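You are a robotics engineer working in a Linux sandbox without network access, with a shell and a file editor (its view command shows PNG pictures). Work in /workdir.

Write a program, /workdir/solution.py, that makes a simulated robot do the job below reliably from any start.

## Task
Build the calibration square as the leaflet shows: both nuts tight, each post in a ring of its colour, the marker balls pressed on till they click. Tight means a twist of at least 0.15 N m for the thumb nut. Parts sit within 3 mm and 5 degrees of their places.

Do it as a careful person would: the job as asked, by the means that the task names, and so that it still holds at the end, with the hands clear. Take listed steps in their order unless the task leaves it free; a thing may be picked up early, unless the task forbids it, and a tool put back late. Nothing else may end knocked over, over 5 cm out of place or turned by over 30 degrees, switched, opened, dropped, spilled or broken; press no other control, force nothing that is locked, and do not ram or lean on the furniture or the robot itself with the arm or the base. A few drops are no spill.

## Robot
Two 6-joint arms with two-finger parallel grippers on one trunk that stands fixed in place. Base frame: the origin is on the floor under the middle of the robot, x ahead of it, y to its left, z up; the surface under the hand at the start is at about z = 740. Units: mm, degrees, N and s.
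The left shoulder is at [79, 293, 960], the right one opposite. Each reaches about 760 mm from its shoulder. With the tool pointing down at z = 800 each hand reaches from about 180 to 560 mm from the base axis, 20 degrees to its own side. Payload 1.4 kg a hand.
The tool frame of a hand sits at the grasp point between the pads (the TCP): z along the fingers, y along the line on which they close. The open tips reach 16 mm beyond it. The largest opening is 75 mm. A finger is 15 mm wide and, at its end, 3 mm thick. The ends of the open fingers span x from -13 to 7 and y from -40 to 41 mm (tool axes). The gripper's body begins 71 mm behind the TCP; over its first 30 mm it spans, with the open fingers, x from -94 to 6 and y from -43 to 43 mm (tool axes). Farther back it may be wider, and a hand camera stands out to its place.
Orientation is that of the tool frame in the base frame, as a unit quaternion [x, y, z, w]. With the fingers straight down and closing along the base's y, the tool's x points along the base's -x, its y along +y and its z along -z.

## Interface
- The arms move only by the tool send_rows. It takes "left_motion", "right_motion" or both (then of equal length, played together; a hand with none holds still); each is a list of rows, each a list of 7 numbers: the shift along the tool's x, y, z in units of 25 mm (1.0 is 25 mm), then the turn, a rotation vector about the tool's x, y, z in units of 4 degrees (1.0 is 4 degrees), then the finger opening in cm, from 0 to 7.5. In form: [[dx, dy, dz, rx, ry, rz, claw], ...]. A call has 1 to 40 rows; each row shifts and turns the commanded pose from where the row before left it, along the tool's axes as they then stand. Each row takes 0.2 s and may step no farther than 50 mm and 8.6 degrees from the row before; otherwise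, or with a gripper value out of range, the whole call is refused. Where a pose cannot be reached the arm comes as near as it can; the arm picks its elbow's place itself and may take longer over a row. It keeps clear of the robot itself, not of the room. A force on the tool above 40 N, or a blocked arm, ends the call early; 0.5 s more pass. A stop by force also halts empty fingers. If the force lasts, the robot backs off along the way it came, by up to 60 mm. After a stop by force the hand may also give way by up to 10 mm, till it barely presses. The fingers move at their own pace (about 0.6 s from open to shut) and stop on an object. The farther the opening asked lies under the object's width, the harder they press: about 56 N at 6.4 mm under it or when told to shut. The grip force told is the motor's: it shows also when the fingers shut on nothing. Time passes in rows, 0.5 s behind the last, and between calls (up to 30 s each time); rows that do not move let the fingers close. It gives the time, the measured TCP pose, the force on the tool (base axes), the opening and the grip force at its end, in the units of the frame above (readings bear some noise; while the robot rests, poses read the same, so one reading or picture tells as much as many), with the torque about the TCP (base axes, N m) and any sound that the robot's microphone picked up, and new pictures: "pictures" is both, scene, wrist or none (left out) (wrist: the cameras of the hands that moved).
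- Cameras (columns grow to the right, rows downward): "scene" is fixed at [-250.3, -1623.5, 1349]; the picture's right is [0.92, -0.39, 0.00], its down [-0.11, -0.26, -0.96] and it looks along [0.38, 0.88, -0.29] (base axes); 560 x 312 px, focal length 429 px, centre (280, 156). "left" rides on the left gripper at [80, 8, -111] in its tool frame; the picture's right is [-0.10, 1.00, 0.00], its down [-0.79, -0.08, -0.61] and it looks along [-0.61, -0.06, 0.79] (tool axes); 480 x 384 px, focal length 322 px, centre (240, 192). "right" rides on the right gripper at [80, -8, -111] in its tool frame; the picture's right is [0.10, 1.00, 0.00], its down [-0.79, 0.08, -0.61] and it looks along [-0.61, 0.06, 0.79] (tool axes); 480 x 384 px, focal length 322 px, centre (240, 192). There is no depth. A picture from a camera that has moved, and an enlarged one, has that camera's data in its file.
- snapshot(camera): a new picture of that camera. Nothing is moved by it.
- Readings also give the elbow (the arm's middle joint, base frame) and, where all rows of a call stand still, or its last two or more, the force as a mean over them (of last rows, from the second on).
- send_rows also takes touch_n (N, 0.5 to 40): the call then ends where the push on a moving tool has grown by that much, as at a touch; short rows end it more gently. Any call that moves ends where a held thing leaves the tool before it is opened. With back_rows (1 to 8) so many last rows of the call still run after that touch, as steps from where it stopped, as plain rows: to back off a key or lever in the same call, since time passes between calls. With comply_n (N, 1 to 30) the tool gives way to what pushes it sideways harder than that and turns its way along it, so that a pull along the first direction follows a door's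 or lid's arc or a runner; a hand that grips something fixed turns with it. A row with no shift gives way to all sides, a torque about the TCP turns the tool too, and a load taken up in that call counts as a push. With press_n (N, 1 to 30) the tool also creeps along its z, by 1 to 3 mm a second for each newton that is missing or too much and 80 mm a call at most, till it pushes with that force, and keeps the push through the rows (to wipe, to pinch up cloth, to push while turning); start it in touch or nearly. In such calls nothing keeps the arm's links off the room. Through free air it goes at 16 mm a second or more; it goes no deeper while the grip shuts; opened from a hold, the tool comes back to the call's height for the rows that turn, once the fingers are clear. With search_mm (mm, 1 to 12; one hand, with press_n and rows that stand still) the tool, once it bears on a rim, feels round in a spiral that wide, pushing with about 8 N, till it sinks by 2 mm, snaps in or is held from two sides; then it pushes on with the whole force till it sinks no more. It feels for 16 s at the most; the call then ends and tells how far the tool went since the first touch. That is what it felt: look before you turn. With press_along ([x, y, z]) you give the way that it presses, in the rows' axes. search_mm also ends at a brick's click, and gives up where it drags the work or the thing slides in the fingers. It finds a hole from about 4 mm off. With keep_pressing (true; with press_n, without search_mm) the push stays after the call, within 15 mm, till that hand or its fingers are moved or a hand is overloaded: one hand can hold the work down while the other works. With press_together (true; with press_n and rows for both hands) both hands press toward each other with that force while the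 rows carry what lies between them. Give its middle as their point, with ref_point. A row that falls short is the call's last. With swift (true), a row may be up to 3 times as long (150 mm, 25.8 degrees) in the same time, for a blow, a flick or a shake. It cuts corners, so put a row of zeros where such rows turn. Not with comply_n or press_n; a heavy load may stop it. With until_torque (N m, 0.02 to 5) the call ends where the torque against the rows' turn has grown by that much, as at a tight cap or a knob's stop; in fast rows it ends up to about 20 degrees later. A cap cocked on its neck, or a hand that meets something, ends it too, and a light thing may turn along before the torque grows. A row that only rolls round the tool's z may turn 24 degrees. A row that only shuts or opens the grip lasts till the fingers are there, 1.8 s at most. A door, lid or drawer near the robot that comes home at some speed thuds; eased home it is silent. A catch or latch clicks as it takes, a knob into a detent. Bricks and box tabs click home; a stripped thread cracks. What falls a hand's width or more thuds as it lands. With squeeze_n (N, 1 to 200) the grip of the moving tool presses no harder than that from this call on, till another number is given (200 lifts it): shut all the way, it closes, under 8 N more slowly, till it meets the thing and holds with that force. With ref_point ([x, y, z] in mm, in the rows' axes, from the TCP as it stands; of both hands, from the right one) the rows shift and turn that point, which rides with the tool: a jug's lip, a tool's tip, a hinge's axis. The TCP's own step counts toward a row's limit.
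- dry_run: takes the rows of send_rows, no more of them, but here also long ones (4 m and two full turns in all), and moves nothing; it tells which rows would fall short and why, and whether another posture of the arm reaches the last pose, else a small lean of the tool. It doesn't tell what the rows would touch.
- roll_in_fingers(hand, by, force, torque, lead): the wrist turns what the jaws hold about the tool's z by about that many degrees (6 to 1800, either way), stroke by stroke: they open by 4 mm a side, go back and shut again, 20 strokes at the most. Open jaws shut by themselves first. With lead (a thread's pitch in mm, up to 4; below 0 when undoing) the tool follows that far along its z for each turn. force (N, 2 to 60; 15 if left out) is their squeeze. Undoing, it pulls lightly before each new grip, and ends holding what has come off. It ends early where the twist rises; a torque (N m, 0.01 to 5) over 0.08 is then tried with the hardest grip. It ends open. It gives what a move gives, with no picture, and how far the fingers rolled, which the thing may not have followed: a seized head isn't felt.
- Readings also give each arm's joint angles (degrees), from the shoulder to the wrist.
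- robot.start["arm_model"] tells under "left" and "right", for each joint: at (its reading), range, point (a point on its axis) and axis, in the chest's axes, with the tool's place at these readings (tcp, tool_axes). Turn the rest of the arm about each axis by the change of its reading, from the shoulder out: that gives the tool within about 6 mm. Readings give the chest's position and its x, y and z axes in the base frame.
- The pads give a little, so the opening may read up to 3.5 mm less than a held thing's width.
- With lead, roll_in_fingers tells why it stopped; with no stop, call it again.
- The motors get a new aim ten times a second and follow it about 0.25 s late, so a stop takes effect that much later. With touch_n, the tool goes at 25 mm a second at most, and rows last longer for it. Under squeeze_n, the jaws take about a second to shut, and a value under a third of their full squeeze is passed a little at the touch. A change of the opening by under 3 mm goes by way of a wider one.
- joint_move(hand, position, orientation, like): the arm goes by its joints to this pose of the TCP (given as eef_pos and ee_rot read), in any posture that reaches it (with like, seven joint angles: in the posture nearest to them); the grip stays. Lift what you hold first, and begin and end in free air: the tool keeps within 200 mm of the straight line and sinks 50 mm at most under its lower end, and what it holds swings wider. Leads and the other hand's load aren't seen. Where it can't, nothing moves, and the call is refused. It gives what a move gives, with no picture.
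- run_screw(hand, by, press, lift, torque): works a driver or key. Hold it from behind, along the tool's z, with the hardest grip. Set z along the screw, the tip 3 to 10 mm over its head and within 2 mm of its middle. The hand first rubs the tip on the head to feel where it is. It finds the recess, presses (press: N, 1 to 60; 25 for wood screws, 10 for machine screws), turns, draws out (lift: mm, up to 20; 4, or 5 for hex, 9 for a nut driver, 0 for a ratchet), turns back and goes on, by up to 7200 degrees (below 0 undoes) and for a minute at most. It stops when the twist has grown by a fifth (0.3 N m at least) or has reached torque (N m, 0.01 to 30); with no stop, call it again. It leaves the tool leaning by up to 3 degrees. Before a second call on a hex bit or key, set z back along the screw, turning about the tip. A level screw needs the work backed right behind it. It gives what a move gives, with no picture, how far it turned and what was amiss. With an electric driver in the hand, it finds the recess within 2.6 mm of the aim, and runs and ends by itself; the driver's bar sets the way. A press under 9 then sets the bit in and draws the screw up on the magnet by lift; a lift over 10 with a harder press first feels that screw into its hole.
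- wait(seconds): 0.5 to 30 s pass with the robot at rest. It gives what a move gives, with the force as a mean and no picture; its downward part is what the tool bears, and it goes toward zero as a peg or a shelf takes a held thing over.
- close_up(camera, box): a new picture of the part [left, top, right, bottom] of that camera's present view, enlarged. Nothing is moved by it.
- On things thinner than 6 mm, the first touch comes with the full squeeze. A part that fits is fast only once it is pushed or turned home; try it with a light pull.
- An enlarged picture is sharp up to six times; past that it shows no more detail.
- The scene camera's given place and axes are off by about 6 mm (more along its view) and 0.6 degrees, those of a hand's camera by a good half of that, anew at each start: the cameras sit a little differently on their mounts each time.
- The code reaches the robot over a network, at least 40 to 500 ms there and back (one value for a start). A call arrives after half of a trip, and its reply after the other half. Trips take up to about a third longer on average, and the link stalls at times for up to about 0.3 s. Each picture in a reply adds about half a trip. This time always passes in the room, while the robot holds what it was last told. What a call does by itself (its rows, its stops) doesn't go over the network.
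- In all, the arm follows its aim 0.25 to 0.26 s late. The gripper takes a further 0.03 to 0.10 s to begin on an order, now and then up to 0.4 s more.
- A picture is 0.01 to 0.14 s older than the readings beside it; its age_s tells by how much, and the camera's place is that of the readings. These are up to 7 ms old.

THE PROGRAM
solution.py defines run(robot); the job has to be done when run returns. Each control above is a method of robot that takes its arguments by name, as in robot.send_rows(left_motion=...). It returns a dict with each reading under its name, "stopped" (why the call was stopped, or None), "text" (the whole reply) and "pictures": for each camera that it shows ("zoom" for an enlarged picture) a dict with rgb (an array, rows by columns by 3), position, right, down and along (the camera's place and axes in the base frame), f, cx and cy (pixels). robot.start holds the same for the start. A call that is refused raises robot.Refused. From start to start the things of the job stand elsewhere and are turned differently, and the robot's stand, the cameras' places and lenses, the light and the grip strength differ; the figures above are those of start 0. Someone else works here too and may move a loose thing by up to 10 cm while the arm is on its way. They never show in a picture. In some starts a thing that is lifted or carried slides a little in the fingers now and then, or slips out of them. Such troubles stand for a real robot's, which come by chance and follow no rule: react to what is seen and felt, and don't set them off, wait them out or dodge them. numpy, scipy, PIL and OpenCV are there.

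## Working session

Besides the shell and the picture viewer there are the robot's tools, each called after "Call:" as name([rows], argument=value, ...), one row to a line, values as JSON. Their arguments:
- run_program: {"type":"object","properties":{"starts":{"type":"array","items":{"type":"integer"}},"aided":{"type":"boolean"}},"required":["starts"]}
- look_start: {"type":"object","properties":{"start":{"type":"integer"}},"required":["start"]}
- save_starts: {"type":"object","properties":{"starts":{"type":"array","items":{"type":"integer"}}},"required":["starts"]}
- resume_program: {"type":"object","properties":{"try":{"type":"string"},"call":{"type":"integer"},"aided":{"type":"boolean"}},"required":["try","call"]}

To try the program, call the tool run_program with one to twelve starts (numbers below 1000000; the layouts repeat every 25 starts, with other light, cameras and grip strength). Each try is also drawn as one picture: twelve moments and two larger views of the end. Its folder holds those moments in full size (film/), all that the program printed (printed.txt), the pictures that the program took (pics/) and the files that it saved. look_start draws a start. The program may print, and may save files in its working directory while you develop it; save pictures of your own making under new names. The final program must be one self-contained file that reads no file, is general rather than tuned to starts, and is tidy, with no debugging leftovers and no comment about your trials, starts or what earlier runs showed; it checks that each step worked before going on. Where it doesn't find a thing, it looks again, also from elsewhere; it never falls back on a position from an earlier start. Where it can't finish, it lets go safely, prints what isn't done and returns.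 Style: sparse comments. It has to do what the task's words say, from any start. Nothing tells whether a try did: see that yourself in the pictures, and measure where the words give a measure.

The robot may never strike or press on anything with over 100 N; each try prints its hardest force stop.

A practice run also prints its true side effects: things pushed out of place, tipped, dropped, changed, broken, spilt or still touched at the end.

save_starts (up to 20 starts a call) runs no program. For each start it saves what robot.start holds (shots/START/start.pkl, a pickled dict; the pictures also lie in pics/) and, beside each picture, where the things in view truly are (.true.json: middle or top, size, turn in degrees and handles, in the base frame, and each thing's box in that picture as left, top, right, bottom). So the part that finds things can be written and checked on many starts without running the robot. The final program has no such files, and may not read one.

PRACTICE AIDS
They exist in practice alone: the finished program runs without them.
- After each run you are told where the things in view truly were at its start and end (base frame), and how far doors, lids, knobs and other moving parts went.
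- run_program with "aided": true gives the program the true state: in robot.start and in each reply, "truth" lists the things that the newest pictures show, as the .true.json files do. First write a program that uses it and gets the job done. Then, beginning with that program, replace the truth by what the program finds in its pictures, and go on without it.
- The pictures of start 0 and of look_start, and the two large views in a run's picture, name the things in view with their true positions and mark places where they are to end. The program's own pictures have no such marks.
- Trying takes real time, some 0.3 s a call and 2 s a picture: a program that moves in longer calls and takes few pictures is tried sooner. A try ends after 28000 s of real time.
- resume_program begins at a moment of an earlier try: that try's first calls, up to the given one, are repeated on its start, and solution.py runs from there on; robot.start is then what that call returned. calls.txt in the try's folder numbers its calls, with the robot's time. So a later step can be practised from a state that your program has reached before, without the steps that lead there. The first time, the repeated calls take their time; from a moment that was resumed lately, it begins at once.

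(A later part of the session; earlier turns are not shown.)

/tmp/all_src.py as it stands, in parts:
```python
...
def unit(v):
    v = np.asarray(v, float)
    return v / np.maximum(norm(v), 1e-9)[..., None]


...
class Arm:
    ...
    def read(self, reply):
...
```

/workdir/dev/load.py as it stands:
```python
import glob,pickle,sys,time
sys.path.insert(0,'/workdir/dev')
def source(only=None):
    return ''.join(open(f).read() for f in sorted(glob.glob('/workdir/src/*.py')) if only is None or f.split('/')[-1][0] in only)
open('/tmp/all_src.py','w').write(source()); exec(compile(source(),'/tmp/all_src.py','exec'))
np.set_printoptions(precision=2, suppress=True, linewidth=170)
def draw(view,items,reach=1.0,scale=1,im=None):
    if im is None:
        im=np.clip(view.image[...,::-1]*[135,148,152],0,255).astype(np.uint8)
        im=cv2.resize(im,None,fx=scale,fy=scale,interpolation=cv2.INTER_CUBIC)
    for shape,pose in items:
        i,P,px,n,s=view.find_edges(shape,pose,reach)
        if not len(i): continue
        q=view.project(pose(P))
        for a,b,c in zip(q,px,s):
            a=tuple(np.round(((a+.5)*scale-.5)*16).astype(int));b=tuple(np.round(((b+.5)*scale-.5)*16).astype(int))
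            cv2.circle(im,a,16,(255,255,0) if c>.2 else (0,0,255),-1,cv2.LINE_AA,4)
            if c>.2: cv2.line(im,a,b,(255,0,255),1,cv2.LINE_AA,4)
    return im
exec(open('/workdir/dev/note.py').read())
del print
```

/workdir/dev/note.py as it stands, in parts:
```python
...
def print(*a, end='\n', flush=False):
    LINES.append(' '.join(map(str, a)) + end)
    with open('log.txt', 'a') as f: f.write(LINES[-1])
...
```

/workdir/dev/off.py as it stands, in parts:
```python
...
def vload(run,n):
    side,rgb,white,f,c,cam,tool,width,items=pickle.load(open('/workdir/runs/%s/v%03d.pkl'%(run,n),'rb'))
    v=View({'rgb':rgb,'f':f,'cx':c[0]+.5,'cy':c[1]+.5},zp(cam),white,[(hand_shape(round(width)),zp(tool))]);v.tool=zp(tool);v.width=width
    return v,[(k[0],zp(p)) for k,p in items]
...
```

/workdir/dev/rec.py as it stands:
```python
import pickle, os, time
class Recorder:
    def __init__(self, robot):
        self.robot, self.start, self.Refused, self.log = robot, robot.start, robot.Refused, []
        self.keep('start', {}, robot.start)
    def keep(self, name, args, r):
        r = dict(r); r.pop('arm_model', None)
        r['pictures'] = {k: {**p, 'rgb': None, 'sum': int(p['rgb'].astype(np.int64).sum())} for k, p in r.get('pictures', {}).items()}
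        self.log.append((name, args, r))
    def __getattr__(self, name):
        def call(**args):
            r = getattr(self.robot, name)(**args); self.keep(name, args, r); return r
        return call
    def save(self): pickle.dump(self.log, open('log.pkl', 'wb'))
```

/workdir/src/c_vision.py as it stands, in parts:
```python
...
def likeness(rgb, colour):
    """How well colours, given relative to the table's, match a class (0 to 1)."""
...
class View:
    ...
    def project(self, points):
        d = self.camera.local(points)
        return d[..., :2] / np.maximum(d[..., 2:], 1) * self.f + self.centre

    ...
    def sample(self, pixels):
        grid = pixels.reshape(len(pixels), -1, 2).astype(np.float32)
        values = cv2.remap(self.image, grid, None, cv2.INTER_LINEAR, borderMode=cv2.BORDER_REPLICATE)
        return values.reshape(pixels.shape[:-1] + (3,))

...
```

```bash
cd /workdir && cat src/g_finding.py src/k_inspect.py; ls runs/035_start3 | head -30; ls runs/035_start3/*v38* runs/035_start3/*/*38* 2>/dev/null; cat dev/note.py
```

```text
# ---------------------------------------------------------------- finding things

WOOD, HOLDER = -0.3, 7.5
KIT = {"corner piece": 1, "long arm": 1, "short arm": 1, "nut": 2, "level": 2,
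       "red post": 2, "blue post": 2, "gold post": 2, "ball": 6}


def ring_samples(x, colour):
    return [((x + 7.8 * c, 7.8 * s, DECK), colour.replace("gold", "gilt")) for c, s, _ in ring_points(4)]


# For each kind: the colour and place of a patch that gives it away, the patch's area, and points of known colour.
SIGNS = {
    "corner piece": ("gilt", (0, 0, DECK), 270, ring_samples(0, "gold") + [
        (p, "steel") for a in (38, 65) for b in (-10, 10) for p in ((a, b, 10), (b, a, 10))]),
    **{kind: ("blue", (x, 0, DECK), 270, [s for ring in RINGS[kind] for s in ring_samples(*ring)] + [
        ((x, 0, DECK), "dark") for x in (39, 64, 115, 178)]) for kind, x in (("long arm", 200), ("short arm", 95))},
    "level": ("green", (0, 0, 9), 950, [((x, y, 10), "green") for x in (-19, -14, 14, 19) for y in (-5, 5)]),
    "nut": ("gold", (0, 0, 9.5), 600, [(p * 9 + 12 * UP, "gold") for p in ring_points(8)]),
    "ball": ("pale", (0, 0, 17.5), 340, [(p * 6 + 17.5 * UP, "pale") for p in ring_points(8)] + [(3 * UP, "dark")]),
    **{colour + " post": (colour, (0, 0, (SPIGOT + top) / 2), 130 + 6 * (top - SPIGOT),
                          [((0, 0, z), colour) for z in np.linspace(SPIGOT + 3, top - 3, 6)])
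       for colour, top in POST_TOP.items()}}


class Thing:
    def __init__(self, kind, pose):
        self.kind, self.shape, self.pose = kind, SHAPES[kind], pose
        self.sightings, self.doubtful = [], False

    @property
    def rest(self):
        return max(RESTS[self.kind], key=lambda rest: rest.R[2, 2] * self.pose.R[2, 2] + norm(rest.R[2, :2])
                   * norm(self.pose.R[2, :2]) if self.shape.spin <= 30 else rest.R[2] @ self.pose.R[2])

    @property
    def evidence(self):
        return sum(support - 0.5 for *_, support in self.sightings)

    @property
    def floor(self):
        """The height of what it rests on."""
        return self.middle[2] - self.rest(self.shape.middle)[2]

    @property
    def perched(self):
        return self.floor > TABLE + 12

    @property
    def middle(self):
        return self.pose(self.shape.middle)


class Look(View):
    """A hand camera's picture with the arm's readings."""

    def __init__(self, arm, reply):
        super().__init__(reply["pictures"][arm.side], None, arm.white)
        self.arm, self.q, self.slack, self.width = arm, arm.q, arm.slack, arm.width
        self.error, self.decks = np.zeros(6), []
        self.refresh()

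    def camera_for(self, errors):
        return self.arm.tool_at(self.q, self.slack, errors) * self.arm.eye(errors)

    def refresh(self):
        self.camera = self.camera_for(self.arm.errors).nudged(self.error)
        self.tool = self.camera * self.arm.eye().inverse
        self.screens = [(hand_shape(round(self.width)), self.tool)]

    def patches(self, colour):
        """Middles and areas (pixels) of the patches of a colour."""
        soft = cv2.GaussianBlur(self.image, (0, 0), 0.8)
        match = likeness(soft, colour) > 0.45
        if colour == "pale":
            match &= tint(soft) > 0.08
            depth = cv2.distanceTransform(match.astype(np.uint8), cv2.DIST_L2, 5)
            rows, columns = np.nonzero((depth > 3.5) & (depth == ndimage.maximum_filter(depth, 13)))
            return [(np.array([c, r]), np.pi * depth[r, c] ** 2) for r, c in zip(rows, columns)]
        _, _, stats, middles = cv2.connectedComponentsWithStats(match.astype(np.uint8))
        return [(middle, area) for middle, area in zip(middles[1:], stats[1:, 4]) if area > 15]

    def spots(self, pixel, height, may_be_held):
        """Where a point at some height over the bench, the holder or the square can be."""
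        at, higher = self.on_plane(pixel, TABLE + height), self.on_plane(pixel, TABLE + height + DECK)
        around = self.sample(self.project(at - (height - 8) * UP + 16 * ring_points(12)))
        if may_be_held and np.median(tint(around)) < WOOD:
            at = self.on_plane(pixel, TABLE + height + HOLDER)
        return [at] + [higher] * any(solid.distance(deck.pose.local(higher - (height + 5) * UP)) < 0
                                     for deck in self.decks for solid in deck.shape.solids)

    def guesses(self, kind):
        """For each patch that may belong to this kind, the likely resting poses."""
        colour, anchor, usual, samples = SIGNS[kind]
        shape, colours = SHAPES[kind], np.array([c for _, c in samples])
        for pixel, area in self.patches(colour):
            poses = []
            for rest, at in [(rest, at) for rest in RESTS[kind] for at in self.spots(pixel, rest(anchor)[2], shape.spin == 0)]:
                if not (on_bench(at) and 0.3 < area * (self.camera.local(at)[2] / self.f) ** 2 / usual < 2.4):
                    continue
                yaws = np.arange(0, 360, 2.0) if shape.spin > 30 or 10 < rest.lean < 170 else [0]
                points = rest([p for p, _ in samples]) - rest(anchor)
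                rgb = self.sample(self.project(at + np.array([points @ rz(yaw).T for yaw in yaws])))
                score = sum(likeness(rgb[:, colours == c], c).sum(1) for c in set(colours)) / len(points)
                best = np.argmax(ndimage.gaussian_filter1d(score, 3, mode="wrap"))
                if score[best] > 0.6:
                    ends = (0, 180) if "post" in kind and rest.lean > 10 else (0,)
                    poses += [Pose(at, rz(yaws[best] + end)) * Pose(-rest(anchor)) * rest for end in ends]
            yield poses


def on_bench(p):
    return 150 < p[0] < 780 and -700 < p[1] < 560


def measure(looks, kind, pose, reach, others=(), loose=1.0):
    """The fit of a resting thing near a pose, or None if it isn't there."""
    shape = SHAPES[kind]
    spread = [2 * reach, 2 * reach, loose * (4 if shape.spin == 0 else 1.5), 0.7 * loose, 0.7 * loose,
              15 if shape.spin <= 30 else 1.5 * reach]
    fit = Fit(looks, shape, pose, spread, reach, others)
    needed = 0.74 if kind == "corner piece" else 0.6  # one of its plates alone also fits when it is turned
    return fit if fit.support > needed and fit.count >= 30 and fit.shown > 0.4 else None


def calibrate(arms, things, rounds=3):
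    """Fits the arms' errors and the things' poses to all sightings."""
    count = len(Arm.USUAL)
    size = count * len(arms) + 6 * len(things)
    looks = {}
    for i, thing in enumerate(things):
        for look, relative, information, _ in thing.sightings:
            looks.setdefault(look, []).append((i, relative, information))
    for _ in range(rounds):
        H, g, solved = np.zeros((size, size)), np.zeros(size), []
        for k, arm in enumerate(arms):
            own = k * count + np.arange(count)
            H[own, own], g[own] = Arm.SPREAD ** -2, (Arm.USUAL - arm.errors) / Arm.SPREAD ** 2
        for i, thing in enumerate(things):
            own, off = count * len(arms) + 6 * i + np.arange(6), thing.floor - TABLE
            lean = np.degrees(cross(UP, thing.pose.R @ thing.rest.R[2]))
            stiff = 1 / np.square([100, 100, 30, 5, 5, 50] if thing.perched else
                                  [100, 100, 5 if thing.shape.spin == 0 else 0.1, 0.05, 0.05, 50])
            H[own, own], g[own] = stiff, -stiff * [0, 0, off, lean[0], lean[1], 0]
        for look, sightings in looks.items():
            arm, camera = look.arm, look.camera_for(look.arm.errors)
            free = arms.index(arm) * count + np.arange(count) if arm in arms else np.arange(0)
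            slope = np.reshape([look.camera_for(arm.errors + e).minus(camera) / 0.01
                                for e in 0.01 * np.eye(len(free))], (-1, 6)).T
            both, A, b = np.kron(np.eye(2), camera.R), np.zeros((size + 6, size + 6)), np.zeros(size + 6)
            for i, relative, information in sightings:
                seen, known = camera * relative, things[i].pose * Pose(things[i].shape.middle)
                miss = seen.minus(known)
                if things[i].shape.spin <= 30:
                    miss[3:] = np.degrees(cross(known.R[:, 2], seen.R[:, 2]))
                lever = np.eye(6)
                lever[:3, 3:] = np.radians(cross(np.eye(3), seen.p - camera.p)).T
                weight, left = both @ information @ both.T, miss + lever @ look.error
                weight = weight / (1 + left @ weight @ left / 25) ** 0.75
                used = np.r_[free, count * len(arms) + 6 * i + np.arange(6), size + np.arange(6)]
                J = np.hstack([lever @ slope, -np.eye(6), lever])
                A[np.ix_(used, used)] += J.T @ weight @ J
                b[used] -= J.T @ weight @ miss
            own = np.linalg.inv(A[size:, size:] + np.diag(np.repeat([0.25, 0.07], 3) ** -2.0))
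            H += A[:size, :size] - A[:size, size:] @ own @ A[size:, :size]
            g += b[:size] - A[:size, size:] @ own @ b[size:]
            solved.append((look, own @ b[size:], own @ A[size:, :size]))
        step = np.linalg.solve(H, g)
        for k, arm in enumerate(arms):
            arm.errors = arm.errors + step[k * count:(k + 1) * count]
        for thing, move in zip(things, step[count * len(arms):].reshape(-1, 6)):
            centre = Pose(thing.shape.middle)
            thing.pose = (thing.pose * centre).nudged(move) * centre.inverse
        for look, alone, coupled in solved:
            look.error = alone - coupled @ step


def add_sighting(thing, look, fit):
    both = np.kron(np.eye(2), look.camera.R)
    relative = look.camera.inverse * fit.pose * Pose(thing.shape.middle)
    thing.sightings.append((look, relative, both.T @ fit.information @ both, fit.support))


def spot(look, things, reach, kinds=KIT, fresh=True):
    """Finds things in a picture, and adds them or their sightings to the list."""
    look.refresh()
    for kind in kinds:
        shape, known, seen = SHAPES[kind], [thing for thing in things if thing.kind == kind], []
        starts = [[t.pose] for t in known if look.sees(t.middle[None])[0]]
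        for poses in starts + (list(look.guesses(kind)) if fresh else []):
            if not poses or any(norm(look.project(poses[0](shape.middle)) - pixel) < 12 for pixel in seen):
                continue
            best = None
            for pose in poses:
                fit = measure([look], kind, pose, reach, loose=reach / 2)
                if fit and (best is None or fit.support > best.support + 0.03):
                    best = fit
                if best and best.support > 0.9 and best.pose.lean < 10:
                    break
            if best:
                found = Thing(kind, best.pose)
                seen.append(look.project(found.middle))
                ray = unit(found.middle - look.camera.p)
                gaps = [norm(cross(t.middle - found.middle, ray)) + 0.3 * norm(t.middle - found.middle)
                        + 0.5 * angle_between(t.pose.R[:, 2], found.pose.R[:, 2]) for t in known]
                if not gaps or min(gaps) > 4 * reach:
                    known.append(found)
                    things.append(found)
                    gaps.append(0)
                thing = known[np.argmin(gaps)]
                if not (thing.sightings and thing.sightings[-1][0] is look):
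                    add_sighting(thing, look, best)


def overlap(a, b):
    return min(solid.distance(a.pose.local(b.middle)) for solid in a.shape.solids) < 5


def weed(things, spare=0):
    """Keeps the best seen things of each kind."""
    kept = []
    for thing in sorted(things, key=lambda t: -t.evidence * (1.5 - t.pose.lean / 180 + (t.shape.spin == 360))):
        if (thing.sightings and -4 < thing.floor - TABLE < 24 and not any(overlap(k, thing) for k in kept)
                and sum(k.kind == thing.kind for k in kept) < KIT[thing.kind] + spare):
            kept.append(thing)
    return kept


def balance(looks):
    """Takes each camera's white from the middle of the bench."""
    points = np.array(list(itertools.product(range(320, 560, 8), range(-440, 300, 8), [TABLE])))
    for arm in {look.arm for look in looks}:
        own = [look for look in looks if look.arm is arm]
        rgb = np.vstack([look.sample(look.project(points))[look.sees(points, grow=8)] for look in own])
        ratio = np.median(rgb[np.abs(tint(rgb) - np.median(tint(rgb))) < 0.05], 0)
        arm.white = arm.white * ratio
        for look in own:
            look.image /= ratio


def find_things(arms, looks):
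    """Finds the parts in the pictures, and the arms' errors along with them."""
    things = []
    for i, look in enumerate(looks):
        spot(look, things, 7 if sum(other.arm is look.arm for other in looks[:i]) < 5 else 5)
        calibrate(arms, things, 2)
        things = weed(things, 3)
    return recount(looks, things, arms)


def recount(looks, things, arms=(), kinds=KIT):
    """Seeks things in all pictures, then keeps those that several pictures agree on."""
    for spare in (8, 0):
        for thing in things:
            thing.sightings = []
        for look in looks:
            spot(look, things, 3, kinds, fresh=spare > 0)
        calibrate(arms, things)
        things = weed(things, spare)
    return things


# ---------------------------------------------------------------- looking at the square

def without_spin(thing, pose, before):
    """The pose, but for a round thing turned about its own axis as it was before."""
    return Pose(pose.p, swing(before.R[:, 2], pose.R[:, 2]) @ before.R) if thing.shape.spin <= 30 else pose


def offset(thing, pose, other):
    """Shift of the thing's middle and turn between two of its poses."""
    centre = Pose(thing.shape.middle)
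    return (without_spin(thing, pose, other) * centre).minus(other * centre)


class Inspection(Workplace):
    """Keeps track of the square and of what sits on it."""

    def move_along(self, place, change):
        for other in self.places:
            if other.thing and place.carries(other):
                other.thing.pose = (change * other.thing.pose).trued

    def fit_flat(self, look, place):
        """A flat part's pose in a picture, or None."""
        thing = place.thing
        for reach in (4, 10, 22):
            fit = Fit([look], thing.shape, thing.pose, [1.5 * reach, 1.5 * reach, 0.5, 0.1, 0.1, reach / 2], reach,
                      self.screens(thing, look.arm.held))
            if fit.support > 0.55 + reach / 200 and fit.count >= 30:
                note("flat", thing.kind, offset(thing, fit.pose, thing.pose), fit.support, fit.count)
                return fit.pose
        note("no flat", thing.kind, fit.support, fit.count)
        return None

    def keep_up(self, place, pose):
        """Moves the square to where one of its flat parts is seen. An arm turns by itself until its nut is tight."""
        change = Pose.flat(*pose.p[:2], pose.yaw) * place.pose.inverse
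        if place.carrier and not any(other.tight for other in self.places if other.carrier is place):
            pivot = place.pose(((DOWEL + STUD) / 2, 0, 0))
            shift = Pose(change(pivot) - pivot)
            self.move_along(place, shift.inverse * change)
            change = shift
        self.move_along(self.places[0], change)

    def see_target(self, look, place):
        """Where a picture shows a place to be."""
        base, post = place.base, place.carrier.thing
        seen = self.fit_flat(look, base)
        if seen is None:
            raise Lost(base.thing)
        self.keep_up(base, seen)
        error = seen * base.pose.inverse
        if place.carrier is base:
            return error * place.target
        fit = Fit([look], SEATED[post.kind], error * place.carrier.target, [0.7, 0.7, 0.3, 0.3, 0.3, 0.1], 3,
                  [(shape, error * pose) for shape, pose in self.screens(post, look.arm.held)])
        note("post", offset(post, fit.pose, error * post.pose), fit.support, fit.count)
        if fit.support < 0.4:
            raise Lost(post)
        return fit.pose * place.offset

    def anchored(self, looks, place):
        """The looks that show a flat part, each set true to that part."""
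        kept = []
        for look in map(copy.copy, looks):
            seen = self.fit_flat(look, place)
            if seen:
                if not kept:
                    self.keep_up(place, seen)
                error = place.pose * seen.inverse
                look.camera, look.screens = error * look.camera, [(shape, error * pose) for shape, pose in look.screens]
                kept.append(look)
        return kept

    def arm_sits(self, looks, place):
        offs = [place.target.inverse * pose for look in self.anchored(looks, place.carrier)
                for pose in [self.fit_flat(look, place)] if pose]
        if not offs:
            return False
        pivot = np.array([(DOWEL + STUD) / 2, 0, 0])
        shift, skew = np.median([off(pivot) - pivot for off in offs], 0), np.median([off.yaw for off in offs])
        note("skew", shift, np.array([off.yaw for off in offs]))
        self.move_along(place, place.target.turned(rz(skew), place.target(pivot)) * place.pose.inverse)
        return norm(shift[:2]) < 2.5 and abs(skew) < 4

    def sits(self, looks, place):
        """Whether a part is seen in its place."""
        thing = place.thing
        if thing.kind in RINGS:
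            return self.arm_sits(looks, place)
        looks = [look for look in looks if look.inside(look.project(thing.middle))]
        looks, target = self.anchored(looks, place.base), place.target
        if thing.kind == "nut":
            target = Pose(target.p * [1, 1, 0] + thing.pose.p[2] * UP)
        fit = Fit(looks, SEATED[thing.kind], target, [1, 1, 3, 2, 2, 2], 4, self.screens(thing))
        off = offset(thing, fit.pose, target)
        note("sits", thing.kind, off, fit.support, fit.count)
        if fit.support < 0.5 or norm(off[:2]) > 2.5 or abs(off[2]) > 2.5 or norm(off[3:]) > 5:
            return False
        thing.pose = target.raised(off[2] * (thing.kind == "nut"))
        return True

    def take_off(self, place):
        """Counts a part, and all that it carries, as loose again."""
        note("take off", place.kind)
        for other in self.places:
            if other.thing and place.carries(other):
                other.thing.doubtful, other.thing, other.tight = True, None, False

    def find_square(self):
        """Seeks the square by one of its arms. False if it has none yet."""
        for place in self.places[1:3]:
            if place.thing:
                found = self.seek(place.kind, place.thing.middle, [other.thing for other in self.places])
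                self.move_along(self.places[0], found.pose * place.pose.inverse)
                return True
        return False

    def confirm(self, place, seen):
        """Looks for a part in its place: in the pictures seen so far, then in new ones."""
        for count in (0, 2, 4):
            point = place.pose((STUD, 0, DECK)) if place.kind in RINGS else place.thing.middle
            seen += [(point, look) for look in self.views_of(point, count, 250 - 15 * count)]
            looks = [look for other, look in seen if norm(point - other) < 75][-max(count, 2):]
            if looks and (self.sits(looks, place) if place.carrier else self.anchored(looks, place)):
                place.thing.doubtful = False
                return True
        for look in looks: show(look, [(SEATED[p.kind], p.pose) for p in self.places if p.thing])
        return False

    def inspect(self, places):
        """Looks whether parts of the square sit in their places, and takes the others off the list."""
        seen = []
        for place in places:
            if not place.thing or self.confirm(place, seen):
                continue
            base = place.base if place.carrier else place
            if self.anchored([look for _, look in seen[-4:]], base) or not self.find_square() or not self.confirm(place, []):
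                self.take_off(place)
calls.txt
ck167.pkl
ck172.pkl
ck188.pkl
ck193.pkl
ck233.pkl
ck238.pkl
ck251.pkl
ck256.pkl
ck269.pkl
ck28.pkl
ck33.pkl
ck346.pkl
ck40.pkl
ck407.pkl
ck45.pkl
ck465.pkl
ck547.pkl
ck554.pkl
ck563.pkl
ck568.pkl
ck579.pkl
ck591.pkl
ck604.pkl
ck622.pkl
ck641.pkl
ck660.pkl
ck679.pkl
ck698.pkl
ck717.pkl
runs/035_start3/pics/038_right.json
runs/035_start3/pics/038_right.png
runs/035_start3/pics/383_right.json
runs/035_start3/pics/383_right.png
runs/035_start3/pics/638_right.json
runs/035_start3/pics/638_right.png
import builtins
LINES = []
def print(*a, end='\n', flush=False):
    LINES.append(' '.join(map(str, a)) + end)
    with open('log.txt', 'a') as f: f.write(LINES[-1])
def note(*a):
    print('', *[str(np.round(x, 2 if np.ndim(x) == 0 else 1).tolist()).replace(', ', ' ') if isinstance(x, (float, np.ndarray)) else x for x in a if not (isinstance(x, dict) and not x)], flush=True)
def summary():
    import re
    text = ''.join(LINES)
    out = ['moves %d aside %d descents %d' % (text.count('MOVE'), text.count(' aside '), text.count('hover'))]
    out += [l.strip()[:110] for l in re.findall(r'(?:TROUBLE|take off|RESULT|HEARD (?!snap)).*', text)]
    builtins.print(' | '.join(out)[-1100:])
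```

```bash
cd /workdir && ls runs/035_start3 | grep -v ck | head -60 | tr '\n' ' '; cat dev/hooks.py dev/mont.py dev/off.py; python dev/mont.py 2 1 runs/035_start3/v038* runs/035_start3/v039* 2>&1 | tail -1
```

```text
calls.txt film film.png lags.pkl log.pkl log.txt pics printed.txt solution.py v001.jpg v001.pkl v002.jpg v002.pkl v003.jpg v003.pkl v004.jpg v004.pkl v005.jpg v005.pkl v006.jpg v006.pkl v007.jpg v007.pkl v008.jpg v008.pkl v009.jpg v009.pkl v010.jpg v010.pkl v011.jpg v011.pkl v012.jpg v012.pkl v013.jpg v013.pkl v014.jpg v014.pkl v015.jpg v015.pkl v016.jpg v016.pkl v017.jpg v017.pkl v018.jpg v018.pkl v019.jpg v019.pkl v020.jpg v020.pkl v021.jpg v021.pkl v022.jpg v022.pkl v023.jpg v023.pkl v024.jpg v024.pkl v025.jpg v025.pkl v026.jpg import traceback, json
SHOWN = [0]
def extras(reply):
    return {k: v for k, v in reply.items() if not k.startswith(('left', 'right', 'chest', 'time')) and k not in ('text', 'pictures', 'stopped', 'truth')}
def show(view, items, scale=2):
    im = np.clip(view.image[..., ::-1] * [135, 148, 152], 0, 255).astype(np.uint8)
    im = cv2.resize(im, None, fx=scale, fy=scale, interpolation=cv2.INTER_CUBIC)
    for shape, pose in items:
        i, P, px, n, s = view.find_edges(shape, pose, 1.0)
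        for a, b, c in zip(view.project(pose(P)), px, s):
            a = tuple(np.round(((a + .5) * scale - .5) * 16).astype(int)); b = tuple(np.round(((b + .5) * scale - .5) * 16).astype(int))
            cv2.circle(im, a, 14, (255, 255, 0) if c > .2 else (0, 0, 255), -1, cv2.LINE_AA, 4)
            if c > .2: cv2.line(im, a, b, (255, 0, 255), 1, cv2.LINE_AA, 4)
    SHOWN[0] += 1; cv2.imwrite('v%03d.jpg' % SHOWN[0], cv2.rotate(im, cv2.ROTATE_180)); print('[v%d]' % SHOWN[0], end='')
    pickle.dump((view.arm.side, np.round(view.image * view.arm.white).astype(np.uint8), view.arm.white, view.f, view.centre, pz(view.camera), pz(view.tool), view.width,
                 [([k for k in SHAPES if shape in (SHAPES[k], SEATED[k])][:1], pz(pose)) for shape, pose in items]), open('v%03d.pkl' % SHOWN[0], 'wb'))
def pz(P): return None if P is None else (P.p, P.R)
def zp(z): return None if z is None else Pose(*z)
def state(job, move=None, place=None):
    T = job.things
    return dict(arms=[{**{k: v for k, v in a.__dict__.items() if k not in ('robot', 'reply', 'held') and not isinstance(v, Pose)},
                       'poses': {k: pz(v) for k, v in a.__dict__.items() if isinstance(v, Pose)}, 'held': T.index(a.held) if a.held else None} for a in job.arms],
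                things=[(t.kind, pz(t.pose)) for t in T], bench=job.bench.__dict__, site=pz(job.places[0].offset),
                places=[{**{k: v for k, v in p.__dict__.items() if isinstance(v, (bool, int, float))}, 'thing': T.index(p.thing) if p.thing else None} for p in job.places],
                move=move and (job.arms.index(move.arm), T.index(move.thing), pz(move.start), pz(move.goal), pz(move.hold), move.width, move.rise),
                place=job.places.index(place) if place else None)
def checkpoint(job, move=None, place=None):
    n = len(job.robot.log) - 1 + job.robot.base; pickle.dump(state(job, move, place), open('ck%d.pkl' % n, 'wb')); print('[ck%d %.0fs]' % (n, job.robot.log[-1][2]['time_s']), end='')
def restore(robot, path):
    S = pickle.load(open(path, 'rb')); job = Job.__new__(Job); job.robot = robot; job.steps = leaflet(); job.places = [p for s in job.steps for p in s]
    job.things = T = [Thing(k, zp(z)) for k, z in S['things']]; job.bench = Bench.__new__(Bench); job.bench.__dict__ = S['bench']; job.site = job.places[0].offset = zp(S['site']); job.arms = []
    if len(S['places']) < len(job.places): job.places = [p for p in job.places if p.kind != 'nut']; del job.steps[2]
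    for p, d in zip(job.places, S['places']): p.__dict__.update(d); p.thing = None if d['thing'] is None else T[d['thing']]
    for d in S['arms']:
        a = Arm.__new__(Arm); a.clicked = False; a.__dict__.update(d); a.__dict__.update({k: zp(z) for k, z in d['poses'].items()}); a.held = None if d['held'] is None else T[d['held']]; a.robot = robot; a.reply = robot.start; a.lens = d.get('lens') or {**pickle.load(open('/workdir/shots/0/start.pkl', 'rb'))['pictures'][a.side]}; job.arms.append(a)
    m = S['move']
    return job, m and Move(0, job.arms[m[0]], T[m[1]], zp(m[2]), zp(m[3]), zp(m[4]), m[5], m[6]), None if S['place'] is None else job.places[S['place']]
def begin(robot, resume=None):
    robot = Recorder(robot); robot.base = 0
    if resume and robot.start['time_s'] > 5:
        robot.base = resume[1]
        return restore(robot, '/workdir/runs/%s/ck%d.pkl' % (resume[0], resume[-1]))
    return Job(robot), None, None

LAGS = []
_follow = Arm.follow
def _logged(self, path, *a, **k):
    before = self.aim, self.q
    try: return _follow(self, path, *a, **k)
    finally: LAGS.append((self.side, before, np.array(path), self.q, self.held and self.held.kind, self.force, self.moment, __import__('sys')._getframe(1).f_code.co_name))
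Arm.follow = _logged
_save = Recorder.save
Recorder.save = lambda self: (_save(self), pickle.dump(LAGS, open('lags.pkl', 'wb')))
import sys,cv2,numpy as np,os
def mont(files,out,cols=4,rot=True,scale=1.0,label=True):
    ims=[]
    for f in files:
        im=cv2.imread(f) if isinstance(f,str) else f
        if rot and im.shape[:2]==(384,480): im=cv2.rotate(im,cv2.ROTATE_180)
        im=cv2.resize(im,(int(480*scale),int(384*scale)),interpolation=cv2.INTER_AREA if scale<1 else cv2.INTER_CUBIC)
        if label and isinstance(f,str): cv2.putText(im,os.path.basename(f)[:-4],(3,14),0,0.45,(0,255,255),1)
        ims.append(im)
    while len(ims)%cols: ims.append(np.zeros_like(ims[0]))
    cv2.imwrite(out,np.vstack([np.hstack(ims[i:i+cols]) for i in range(0,len(ims),cols)]))
if __name__=='__main__':
    mont(sys.argv[3:],'/workdir/pics/m0.png',int(sys.argv[1]),scale=float(sys.argv[2]))
exec(open('/workdir/dev/load.py').read())
exec(open('/workdir/dev/rec.py').read()); exec(open('/workdir/dev/hooks.py').read())
class Dummy: start={}
def offline(run,call): return restore(Dummy(),'/workdir/runs/%s/ck%d.pkl'%(run,call))

from mont import mont
def vload(run,n):
    side,rgb,white,f,c,cam,tool,width,items=pickle.load(open('/workdir/runs/%s/v%03d.pkl'%(run,n),'rb'))
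    v=View({'rgb':rgb,'f':f,'cx':c[0]+.5,'cy':c[1]+.5},zp(cam),white,[(hand_shape(round(width)),zp(tool))]);v.tool=zp(tool);v.width=width
    return v,[(k[0],zp(p)) for k,p in items]
def crop(v,items,point,half=48,scale=5,reach=1.0):
    im=draw(v,items,reach,scale);x,y=np.round(v.project(point)*scale).astype(int);h=half*scale;w=h*5//4
    return cv2.rotate(np.pad(im,((h,h),(w,w),(0,0)))[y:y+2*h,x:x+2*w],cv2.ROTATE_180)

def note(*a):
    print('', *[str(np.round(x, 2 if np.ndim(x) == 0 else 1).tolist()).replace(', ', ' ') if isinstance(x, (float, np.ndarray)) else x for x in a if not (isinstance(x, dict) and not x)], flush=True)
AttributeError: 'NoneType' object has no attribute 'shape'
```

```bash
cd /workdir && python - <<'E'
import cv2,numpy as np
a=[cv2.imread('runs/035_start3/v%03d.jpg'%i) for i in (38,39)]
cv2.imwrite('pics/m0.png',np.hstack(a)[:, :])
print(a[0].shape)
E
grep -n "not where\|TROUBLE\|found\|doubt" runs/035_start2/log.txt runs/035_start4/log.txt runs/035_start0/log.txt | cut -c1-200
```

```text
(768, 960, 3)
runs/035_start2/log.txt:1: found 19
runs/035_start2/log.txt:67: TROUBLE: the short arm does not go in
runs/035_start2/log.txt:105: TROUBLE: the nut is not where it should be
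runs/035_start2/log.txt:106: found nut [639.5 226.9 740.0] 4.12 0.0 2
runs/035_start2/log.txt:201:[v50] TROUBLE: the blue post is not where it should be
runs/035_start2/log.txt:202: found blue post [602.2 -356.5 747.5] 22.03 0.0 4
runs/035_start4/log.txt:1: found 19
runs/035_start4/log.txt:47:[v14] TROUBLE: cannot see the long arm in the fingers
runs/035_start4/log.txt:174:[v43] TROUBLE: the blue post is not where it should be
runs/035_start4/log.txt:175: found blue post [547.8 -335.2 747.5] 8.7 0.0 5
runs/035_start4/log.txt:231: TROUBLE: the short arm is not where it should be
runs/035_start4/log.txt:239: found ball [314.4 48.5 746.9] 9.36 78.0 2
runs/035_start4/log.txt:260:[v66][ck688 1610s] TROUBLE: cannot get hold of the ball
runs/035_start4/log.txt:261:[ck691 1618s] TROUBLE: cannot get hold of the ball
runs/035_start4/log.txt:262:[ck693 1623s] TROUBLE: cannot get hold of the ball
runs/035_start4/log.txt:263:[ck695 1629s] TROUBLE: cannot get hold of the ball
runs/035_start4/log.txt:264:[ck697 1636s] TROUBLE: cannot get hold of the ball
runs/035_start4/log.txt:265:[ck699 1642s] TROUBLE: cannot get hold of the ball
runs/035_start4/log.txt:266:[ck701 1647s] TROUBLE: cannot get hold of the ball
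runs/035_start4/log.txt:267:[ck703 1653s] TROUBLE: cannot get hold of the ball
runs/035_start4/log.txt:268:[ck705 1659s] TROUBLE: cannot get hold of the ball
runs/035_start0/log.txt:1: found 19
```

View /workdir/pics/m0.png

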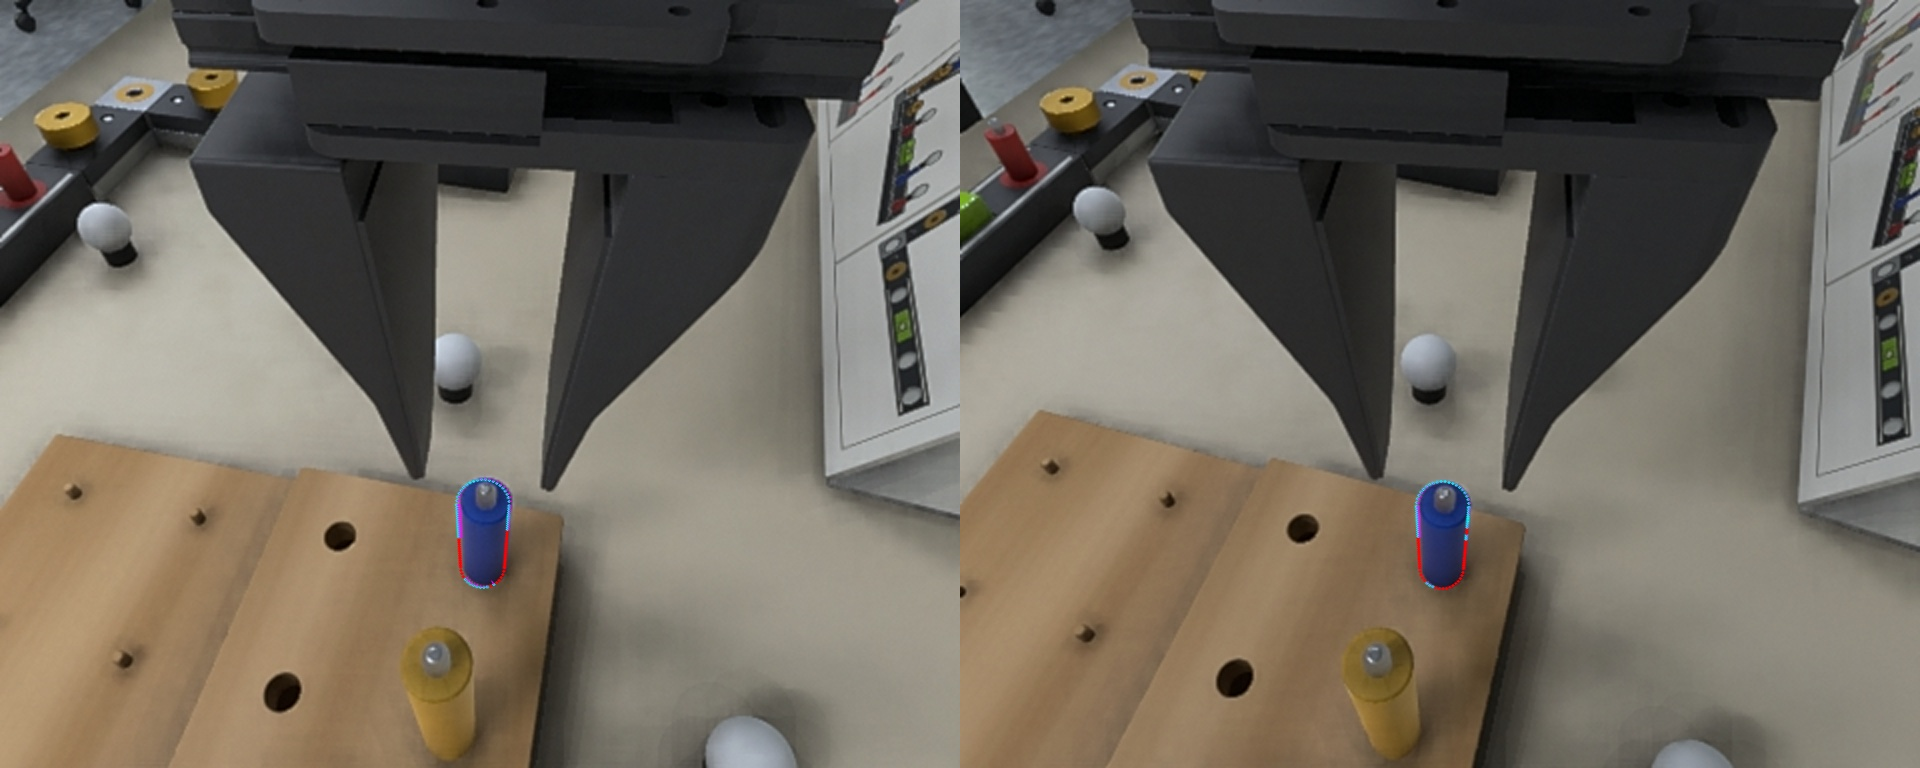

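```bash
cd /workdir && cat src/c_vision.py src/d_parts.py; cd dev; python - <<'E'
exec(open('off.py').read())
for run,n in (('035_start3',38),('035_start2',50),('035_start4',43)):
    v,items=vload(run,n)
    k,p=items[0]
    for z in (14,18,22,28,34,40,46):
        rgb=v.sample(v.project(p((0,0,z))[None]+6*unit((v.camera.p-p.p)*[1,1,0])))
        print(run,z,np.round(rgb,2),likeness(rgb,'blue'))
E
```

```text
# ---------------------------------------------------------------- pictures

COLOURS = ["any", "red", "blue", "gold", "gilt", "green", "pale", "grey", "dark", "steel", "hole"]


def ramp(x, low, high):
    return np.clip((x - low) / (high - low), 0, 1)


def tint(rgb):
    return np.log((rgb[..., 2] + 0.03) / (rgb[..., 0] + 0.03))


def likeness(rgb, colour):
    """How well colours, given relative to the table's, match a class (0 to 1)."""
    r, g, b = (rgb[..., i] + 0.03 for i in range(3))
    warm, cool = np.log(r / g), np.log(b / g)
    if colour == "red":
        return ramp(warm, 0.35, 0.65) * ramp(cool, -0.55, -0.35)
    if colour == "blue":
        return ramp(cool, 0.3, 0.55) * ramp(-warm, 0.05, 0.2)
    if colour in ("gold", "gilt"):
        yellow = ramp(-cool, 0.42, 0.62) if colour == "gold" else ramp(warm - cool, 0.1, 0.24) * ramp(-cool, 0.03, 0.1)
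        return yellow * ramp(warm, -0.02, 0.05) * ramp(-warm, -0.7, -0.55)
    if colour == "green":
        return ramp(-cool, 0.25, 0.5) * ramp(-warm, 0.05, 0.18)
    grey = ramp(-np.abs(warm), -0.3, -0.18) * ramp(-np.abs(cool - 0.08), -0.4, -0.25)
    if colour == "pale":
        return grey * ramp(g, 0.45, 0.62)
    if colour == "grey":
        return grey * ramp(g, 0.16, 0.24)
    if colour == "dark":
        return ramp(-rgb.max(-1), -0.62, -0.48) * ramp(-np.abs(warm), -0.55, -0.35) * ramp(-cool, -0.55, -0.4)
    if colour == "hole":
        return ramp(-rgb.max(-1), -0.5, -0.3)
    if colour == "steel":
        return grey * ramp(cool - warm, 0.05, 0.14) * ramp(g, 0.15, 0.25)
    return np.ones_like(g)


def table_colour(rgb):
    pixels = rgb.reshape(-1, 3)[::7].astype(float) + 1
    warm, cool = np.log(pixels[:, 0] / pixels[:, 1]), np.log(pixels[:, 2] / pixels[:, 1])
    pixels = pixels[(np.abs(warm) < 0.25) & (cool < 0.05) & (cool > -0.35) & (pixels[:, 1] > 70)]
    return np.median(pixels, 0)


class View:
    """A picture, its camera's pose, and the bodies (shape, pose) that may hide things in it."""

    def __init__(self, picture, camera, white, screens=()):
        self.image = picture["rgb"].astype(np.float32) / np.float32(white)
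        self.f, self.centre = picture["f"], np.array([picture["cx"], picture["cy"]]) - 0.5
        self.size = np.array(self.image.shape[1::-1])
        self.camera, self.screens = camera, list(screens)

    def project(self, points):
        d = self.camera.local(points)
        return d[..., :2] / np.maximum(d[..., 2:], 1) * self.f + self.centre

    def rays(self, pixels):
        d = (np.asarray(pixels, float) - self.centre) / self.f
        return np.concatenate([d, np.ones(d.shape[:-1] + (1,))], -1) @ self.camera.R.T

    def on_plane(self, pixels, z):
        rays = self.rays(pixels)
        return self.camera.p + rays * ((z - self.camera.p[2]) / np.minimum(rays[..., 2], -1e-3))[..., None]

    def inside(self, pixels, margin=2):
        return ((pixels > margin) & (pixels < self.size - 1 - margin)).all(-1)

    def sees(self, points, others=(), grow=1.0):
        seen = self.inside(self.project(points))
        for shape, pose in [*self.screens, *others]:
            eye = pose.local(self.camera.p)
            seen &= shape.entry(eye, pose.local(points) - eye, grow) > 1
        return seen

    def sample(self, pixels):
        grid = pixels.reshape(len(pixels), -1, 2).astype(np.float32)
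        values = cv2.remap(self.image, grid, None, cv2.INTER_LINEAR, borderMode=cv2.BORDER_REPLICATE)
        return values.reshape(pixels.shape[:-1] + (3,))

    def find_edges(self, shape, pose, reach, others=()):
        """Seeks the shape's edges within reach (mm). Gives their points, pixels, normals and strengths."""
        points, tangents, out, inner, outer, keep = shape.edges(pose.local(self.camera.p))
        index = np.flatnonzero(keep)
        index = index[self.sees(pose(points[index]), others)]
        world = pose(points[index])
        pixels = self.project(world)
        if not len(index):
            return index, points[index], pixels, pixels, np.zeros(0)
        along = unit(self.project(world + 0.1 * tangents[index] @ pose.R.T) - pixels)
        normal = along @ [[0, 1], [-1, 0]]
        outward = self.project(world + 0.1 * out[index] @ pose.R.T) - pixels
        normal *= np.sign((normal * outward).sum(1))[:, None]
        span = max(reach * self.f / np.median(self.camera.local(world)[:, 2]), 2.5)
        step = max(0.75, span / 30)
        half = int(span / step) + 4
        offsets = np.arange(-half, half + 1) * step
        line = pixels[:, None] + offsets[:, None] * normal[:, None]
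        profile = np.mean([self.sample(line + k * along[:, None]) for k in (-1, 0, 1)], 0)
        slope = norm(profile[:, 4:-2] - profile[:, 2:-4])
        before, after = profile[:, :-6], profile[:, 6:]
        score = slope / (slope + 0.12) * self.inside(line[:, 3:-3], 1)
        for a, b in set(zip(inner[index], outer[index])):
            rows = (inner[index] == a) & (outer[index] == b)
            match = np.maximum(likeness(before[rows], COLOURS[a]), likeness(profile[rows, 1:-5], COLOURS[a]))
            if b:
                match *= np.maximum(likeness(after[rows], COLOURS[b]), likeness(profile[rows, 5:-1], COLOURS[b]))
            if COLOURS[a] in ("dark", "hole"):
                match *= after[rows].max(-1) > before[rows].max(-1)
            elif COLOURS[a] not in ("pale", "grey", "steel"):
                match *= 1 - 0.9 * likeness(after[rows], COLOURS[a].replace("gilt", "gold"))
            score[rows] *= match
        score[:, 1:-1] *= (slope[:, 1:-1] >= slope[:, :-2]) & (slope[:, 1:-1] > slope[:, 2:])
        best = 1 + np.argmax((score / (1 + (offsets[3:-3] / span) ** 2))[:, 1:-1], 1)
        rows = np.arange(len(best))
        a, b, c = slope[rows, best - 1], slope[rows, best], slope[rows, best + 1]
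        shift = offsets[best + 3] + step * np.clip((a - c) / np.minimum(2 * (a - 2 * b + c), -1e-6), -1, 1)
        return index, points[index], pixels + shift[:, None] * normal, normal, ramp(score[rows, best], 0.1, 0.55)


class Fit:
    """A shape's pose fitted to its edges in some views.

    spread: prior deviations, mm and degrees, of a shift along and a turn about the axes of frame.
    """

    def __init__(self, views, shape, pose, spread, reach=6.0, others=(), frame=np.eye(3), prior=None):
        centre = Pose(shape.middle)
        prior, at = (prior or pose) * centre, pose * centre
        both = np.kron(np.eye(2), frame)
        stiffness = both @ np.diag(1 / np.square(np.array(spread, float))) @ both.T
        self.support, self.count, self.information = 0.0, 0, np.zeros((6, 6))
        for reach in [r for r in (reach, reach * 0.6, reach * 0.35) if r > 1.2] + [1.2, 0.6]:
            found = [(view, *view.find_edges(shape, at * centre.inverse, reach, others)[1:]) for view in views]
            found = [f for f in found if len(f[1])]
            if not found or np.concatenate([f[4] > 0.2 for f in found]).mean() < 0.35:
                self.support, self.count = 0.0, 0
                break
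            for scale in (0.5, 0.3, 0.2, 0.12):
                self.information, pull, good = np.zeros((6, 6)), np.zeros(6), []
                for view, points, pixels, normal, strength in found:
                    world = at(points - shape.middle)
                    depth = np.maximum(view.camera.local(world)[:, 2], 10)
                    seen = view.project(world)
                    miss = ((pixels - seen) * normal).sum(1)
                    slant = -((seen - view.centre) * normal).sum(1) / view.f
                    push = np.c_[normal, slant] @ view.camera.R.T * (view.f / depth)[:, None]
                    J = np.c_[push, np.radians(cross(world - at.p, push))]
                    per_mm = view.f / depth
                    width = np.maximum(scale * reach * per_mm, 0.5)
                    weight = strength / (1 + (miss / width) ** 2) ** (2 if scale < 0.25 else 1)
                    weight /= np.maximum(0.7 * width, np.hypot(0.8, 0.15 * per_mm)) ** 2
                    J_weighted = J * weight[:, None]
                    # Blur makes a thing look a little larger or smaller, so its size counts for less.
                    swell = J_weighted.sum(0) / (weight.sum() + 8)
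                    self.information += J.T @ J_weighted - np.outer(swell, J_weighted.sum(0))
                    pull += J_weighted.T @ miss - swell * (weight @ miss)
                    good.append((strength > 0.2) & (np.abs(miss) < np.maximum(0.4 * per_mm, 1.0)))
                at = at.nudged(np.linalg.solve(self.information + stiffness, pull - stiffness @ at.minus(prior)))
                self.support, self.count = np.concatenate(good).mean(), int(np.concatenate(good).sum())
        self.pose = at * centre.inverse
        self.shown = len(np.concatenate(good)) / sum(shape.edges(self.pose.local(view.camera.p))[5].sum()
                                                     for view in views) if self.count else 0.0
        self.spread = np.sqrt(np.diag(np.linalg.inv(self.information + stiffness)))


# ---------------------------------------------------------------- the kit

DECK = 20.0
DOWEL, STUD, STUD_TOP, THREAD = 26.0, 52.0, 32.0, 25.5
SPIGOT, SOCKET, PIN = 10.0, 11.0, 7.0
RINGS = {"long arm": [(95, "red"), (200, "blue"), (250, "red")], "short arm": [(95, "blue"), (195, "gold")]}
POCKET, POCKET_DEPTH = {"long arm": 147.5, "short arm": 145.0}, 7.0
LENGTH = {"long arm": 270.0, "short arm": 215.0}
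POST_TOP = {"red": 32.0, "blue": 50.0, "gold": 72.0}
WEIGHT = {"corner piece": (2.0, (15, 15, 7)), "long arm": (3.3, (155, 0, 10)), "short arm": (2.4, (126, 0, 10))}


def ring_marks(x, colour, ground):
    colour = colour.replace("gold", "gilt")
    return [oval((x, 0, DECK), 10.55, colour, ground), oval((x, 0, DECK), 5.0, "hole", colour)]


def corner_shape():
    solids = [box(-16, 16, 16, 0, DECK, None)]
    for yaw in (0, 90):
        solids.append(box(16, 72, 16, 0, 10, None, yaw=yaw))
        solids += [Cylinder(3, 10, top, None, rz(yaw)[:2, 0] * x) for x, top in ((DOWEL, 18), (STUD, STUD_TOP))]
    tops = [strip(-15.8, 15.8, -15.8, 15.8, DECK, "steel", "any"), strip(15, 71.8, -15.8, 15.8, 10, "steel", "any"),
            strip(-15.8, 15.8, 15, 71.8, 10, "steel", "any")]
    return Shape(solids, tops + ring_marks(0, "gold", "steel"))


def arm_shape(kind):
    end, pocket = LENGTH[kind], POCKET[kind]
    marks = [mark for x, colour in RINGS[kind] for mark in ring_marks(x, colour, "dark")]
    marks += [strip(76, end - 4, y - 1.25, y + 1.25, DECK, "pale", "dark") for y in (-12.5, 12.5)]
    marks += [oval((x, 0, DECK), 3.55, "hole", "dark") for x in (DOWEL, STUD)]
    marks.append(strip(pocket - 22.7, pocket + 22.7, -8.7, 8.7, DECK, "hole", "dark"))
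    return Shape([box(17, 73, 16, 10, DECK, "dark", 0.7), box(73, end, 16, 0, DECK, "dark", 0.7)], marks)


def post_shape(colour):
    top = POST_TOP[colour]
    return Shape([Cylinder(6.5, SPIGOT, top, colour, bevel=0.3), Cylinder(4, 0, SPIGOT, None),
                  Cylinder(2.5, top, top + PIN, None)], spin=0)


def ball_shape(colour):
    return Shape([Sphere(10.5, 17.5, colour), Cylinder(7, 0, 10, "dark", bevel=0.3)], spin=0)


SHAPES = {"corner piece": corner_shape(),
          "level": Shape([box(-22, 22, 8, 0, 18, "green", 1.3)], [oval((0, 0, 18), 5.85, "grey", "green", 3.45)], 180),
          "nut": Shape([Cylinder(12.65, 4, 15, "gilt", bevel=0.3), Cylinder(7, 0, 4, None)], spin=30),
          "ball": ball_shape("pale"),
          **{kind: arm_shape(kind) for kind in RINGS},
          **{colour + " post": post_shape(colour) for colour in POST_TOP}}
SHADED = {**SHAPES, "ball": ball_shape("grey")}
SEATED = {**SHADED, **{colour + " post": Shape(post_shape(colour).solids + [Backdrop(11.2, SOCKET - 0.2, SOCKET, colour)], spin=0)
                       for colour in POST_TOP}}

# The ways a part can lie on the bench, upright first.
RESTS = {**{kind: [Pose()] for kind in SHAPES},
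         "ball": [Pose(), Pose(10.5 * UP, ry(78)) * Pose(-17.5 * UP)],
         **{colour + " post": [Pose(), Pose(6.5 * UP, ry(90))] for colour in POST_TOP}}
035_start3 14 [[0.23 0.27 0.59]] [0.65]
035_start3 18 [[0.24 0.29 0.64]] [0.75]
035_start3 22 [[0.26 0.32 0.68]] [0.85]
035_start3 28 [[0.28 0.35 0.74]] [0.86]
035_start3 34 [[0.29 0.36 0.79]] [0.88]
035_start3 40 [[0.29 0.38 0.81]] [1.]
035_start3 46 [[0.29 0.38 0.84]] [1.]
035_start2 14 [[0.22 0.24 0.47]] [0.25]
035_start2 18 [[0.24 0.27 0.53]] [0.38]
035_start2 22 [[0.26 0.28 0.56]] [0.19]
035_start2 28 [[0.28 0.31 0.61]] [0.28]
035_start2 34 [[0.29 0.33 0.63]] [0.34]
035_start2 40 [[0.29 0.33 0.68]] [0.39]
035_start2 46 [[0.28 0.35 0.72]] [0.92]
035_start4 14 [[0.18 0.22 0.51]] [0.8]
035_start4 18 [[0.21 0.26 0.58]] [0.89]
035_start4 22 [[0.24 0.29 0.64]] [0.8]
035_start4 28 [[0.25 0.31 0.7 ]] [1.]
035_start4 34 [[0.25 0.33 0.75]] [1.]
035_start4 40 [[0.24 0.33 0.77]] [1.]
035_start4 46 [[0.24 0.34 0.81]] [1.]
```

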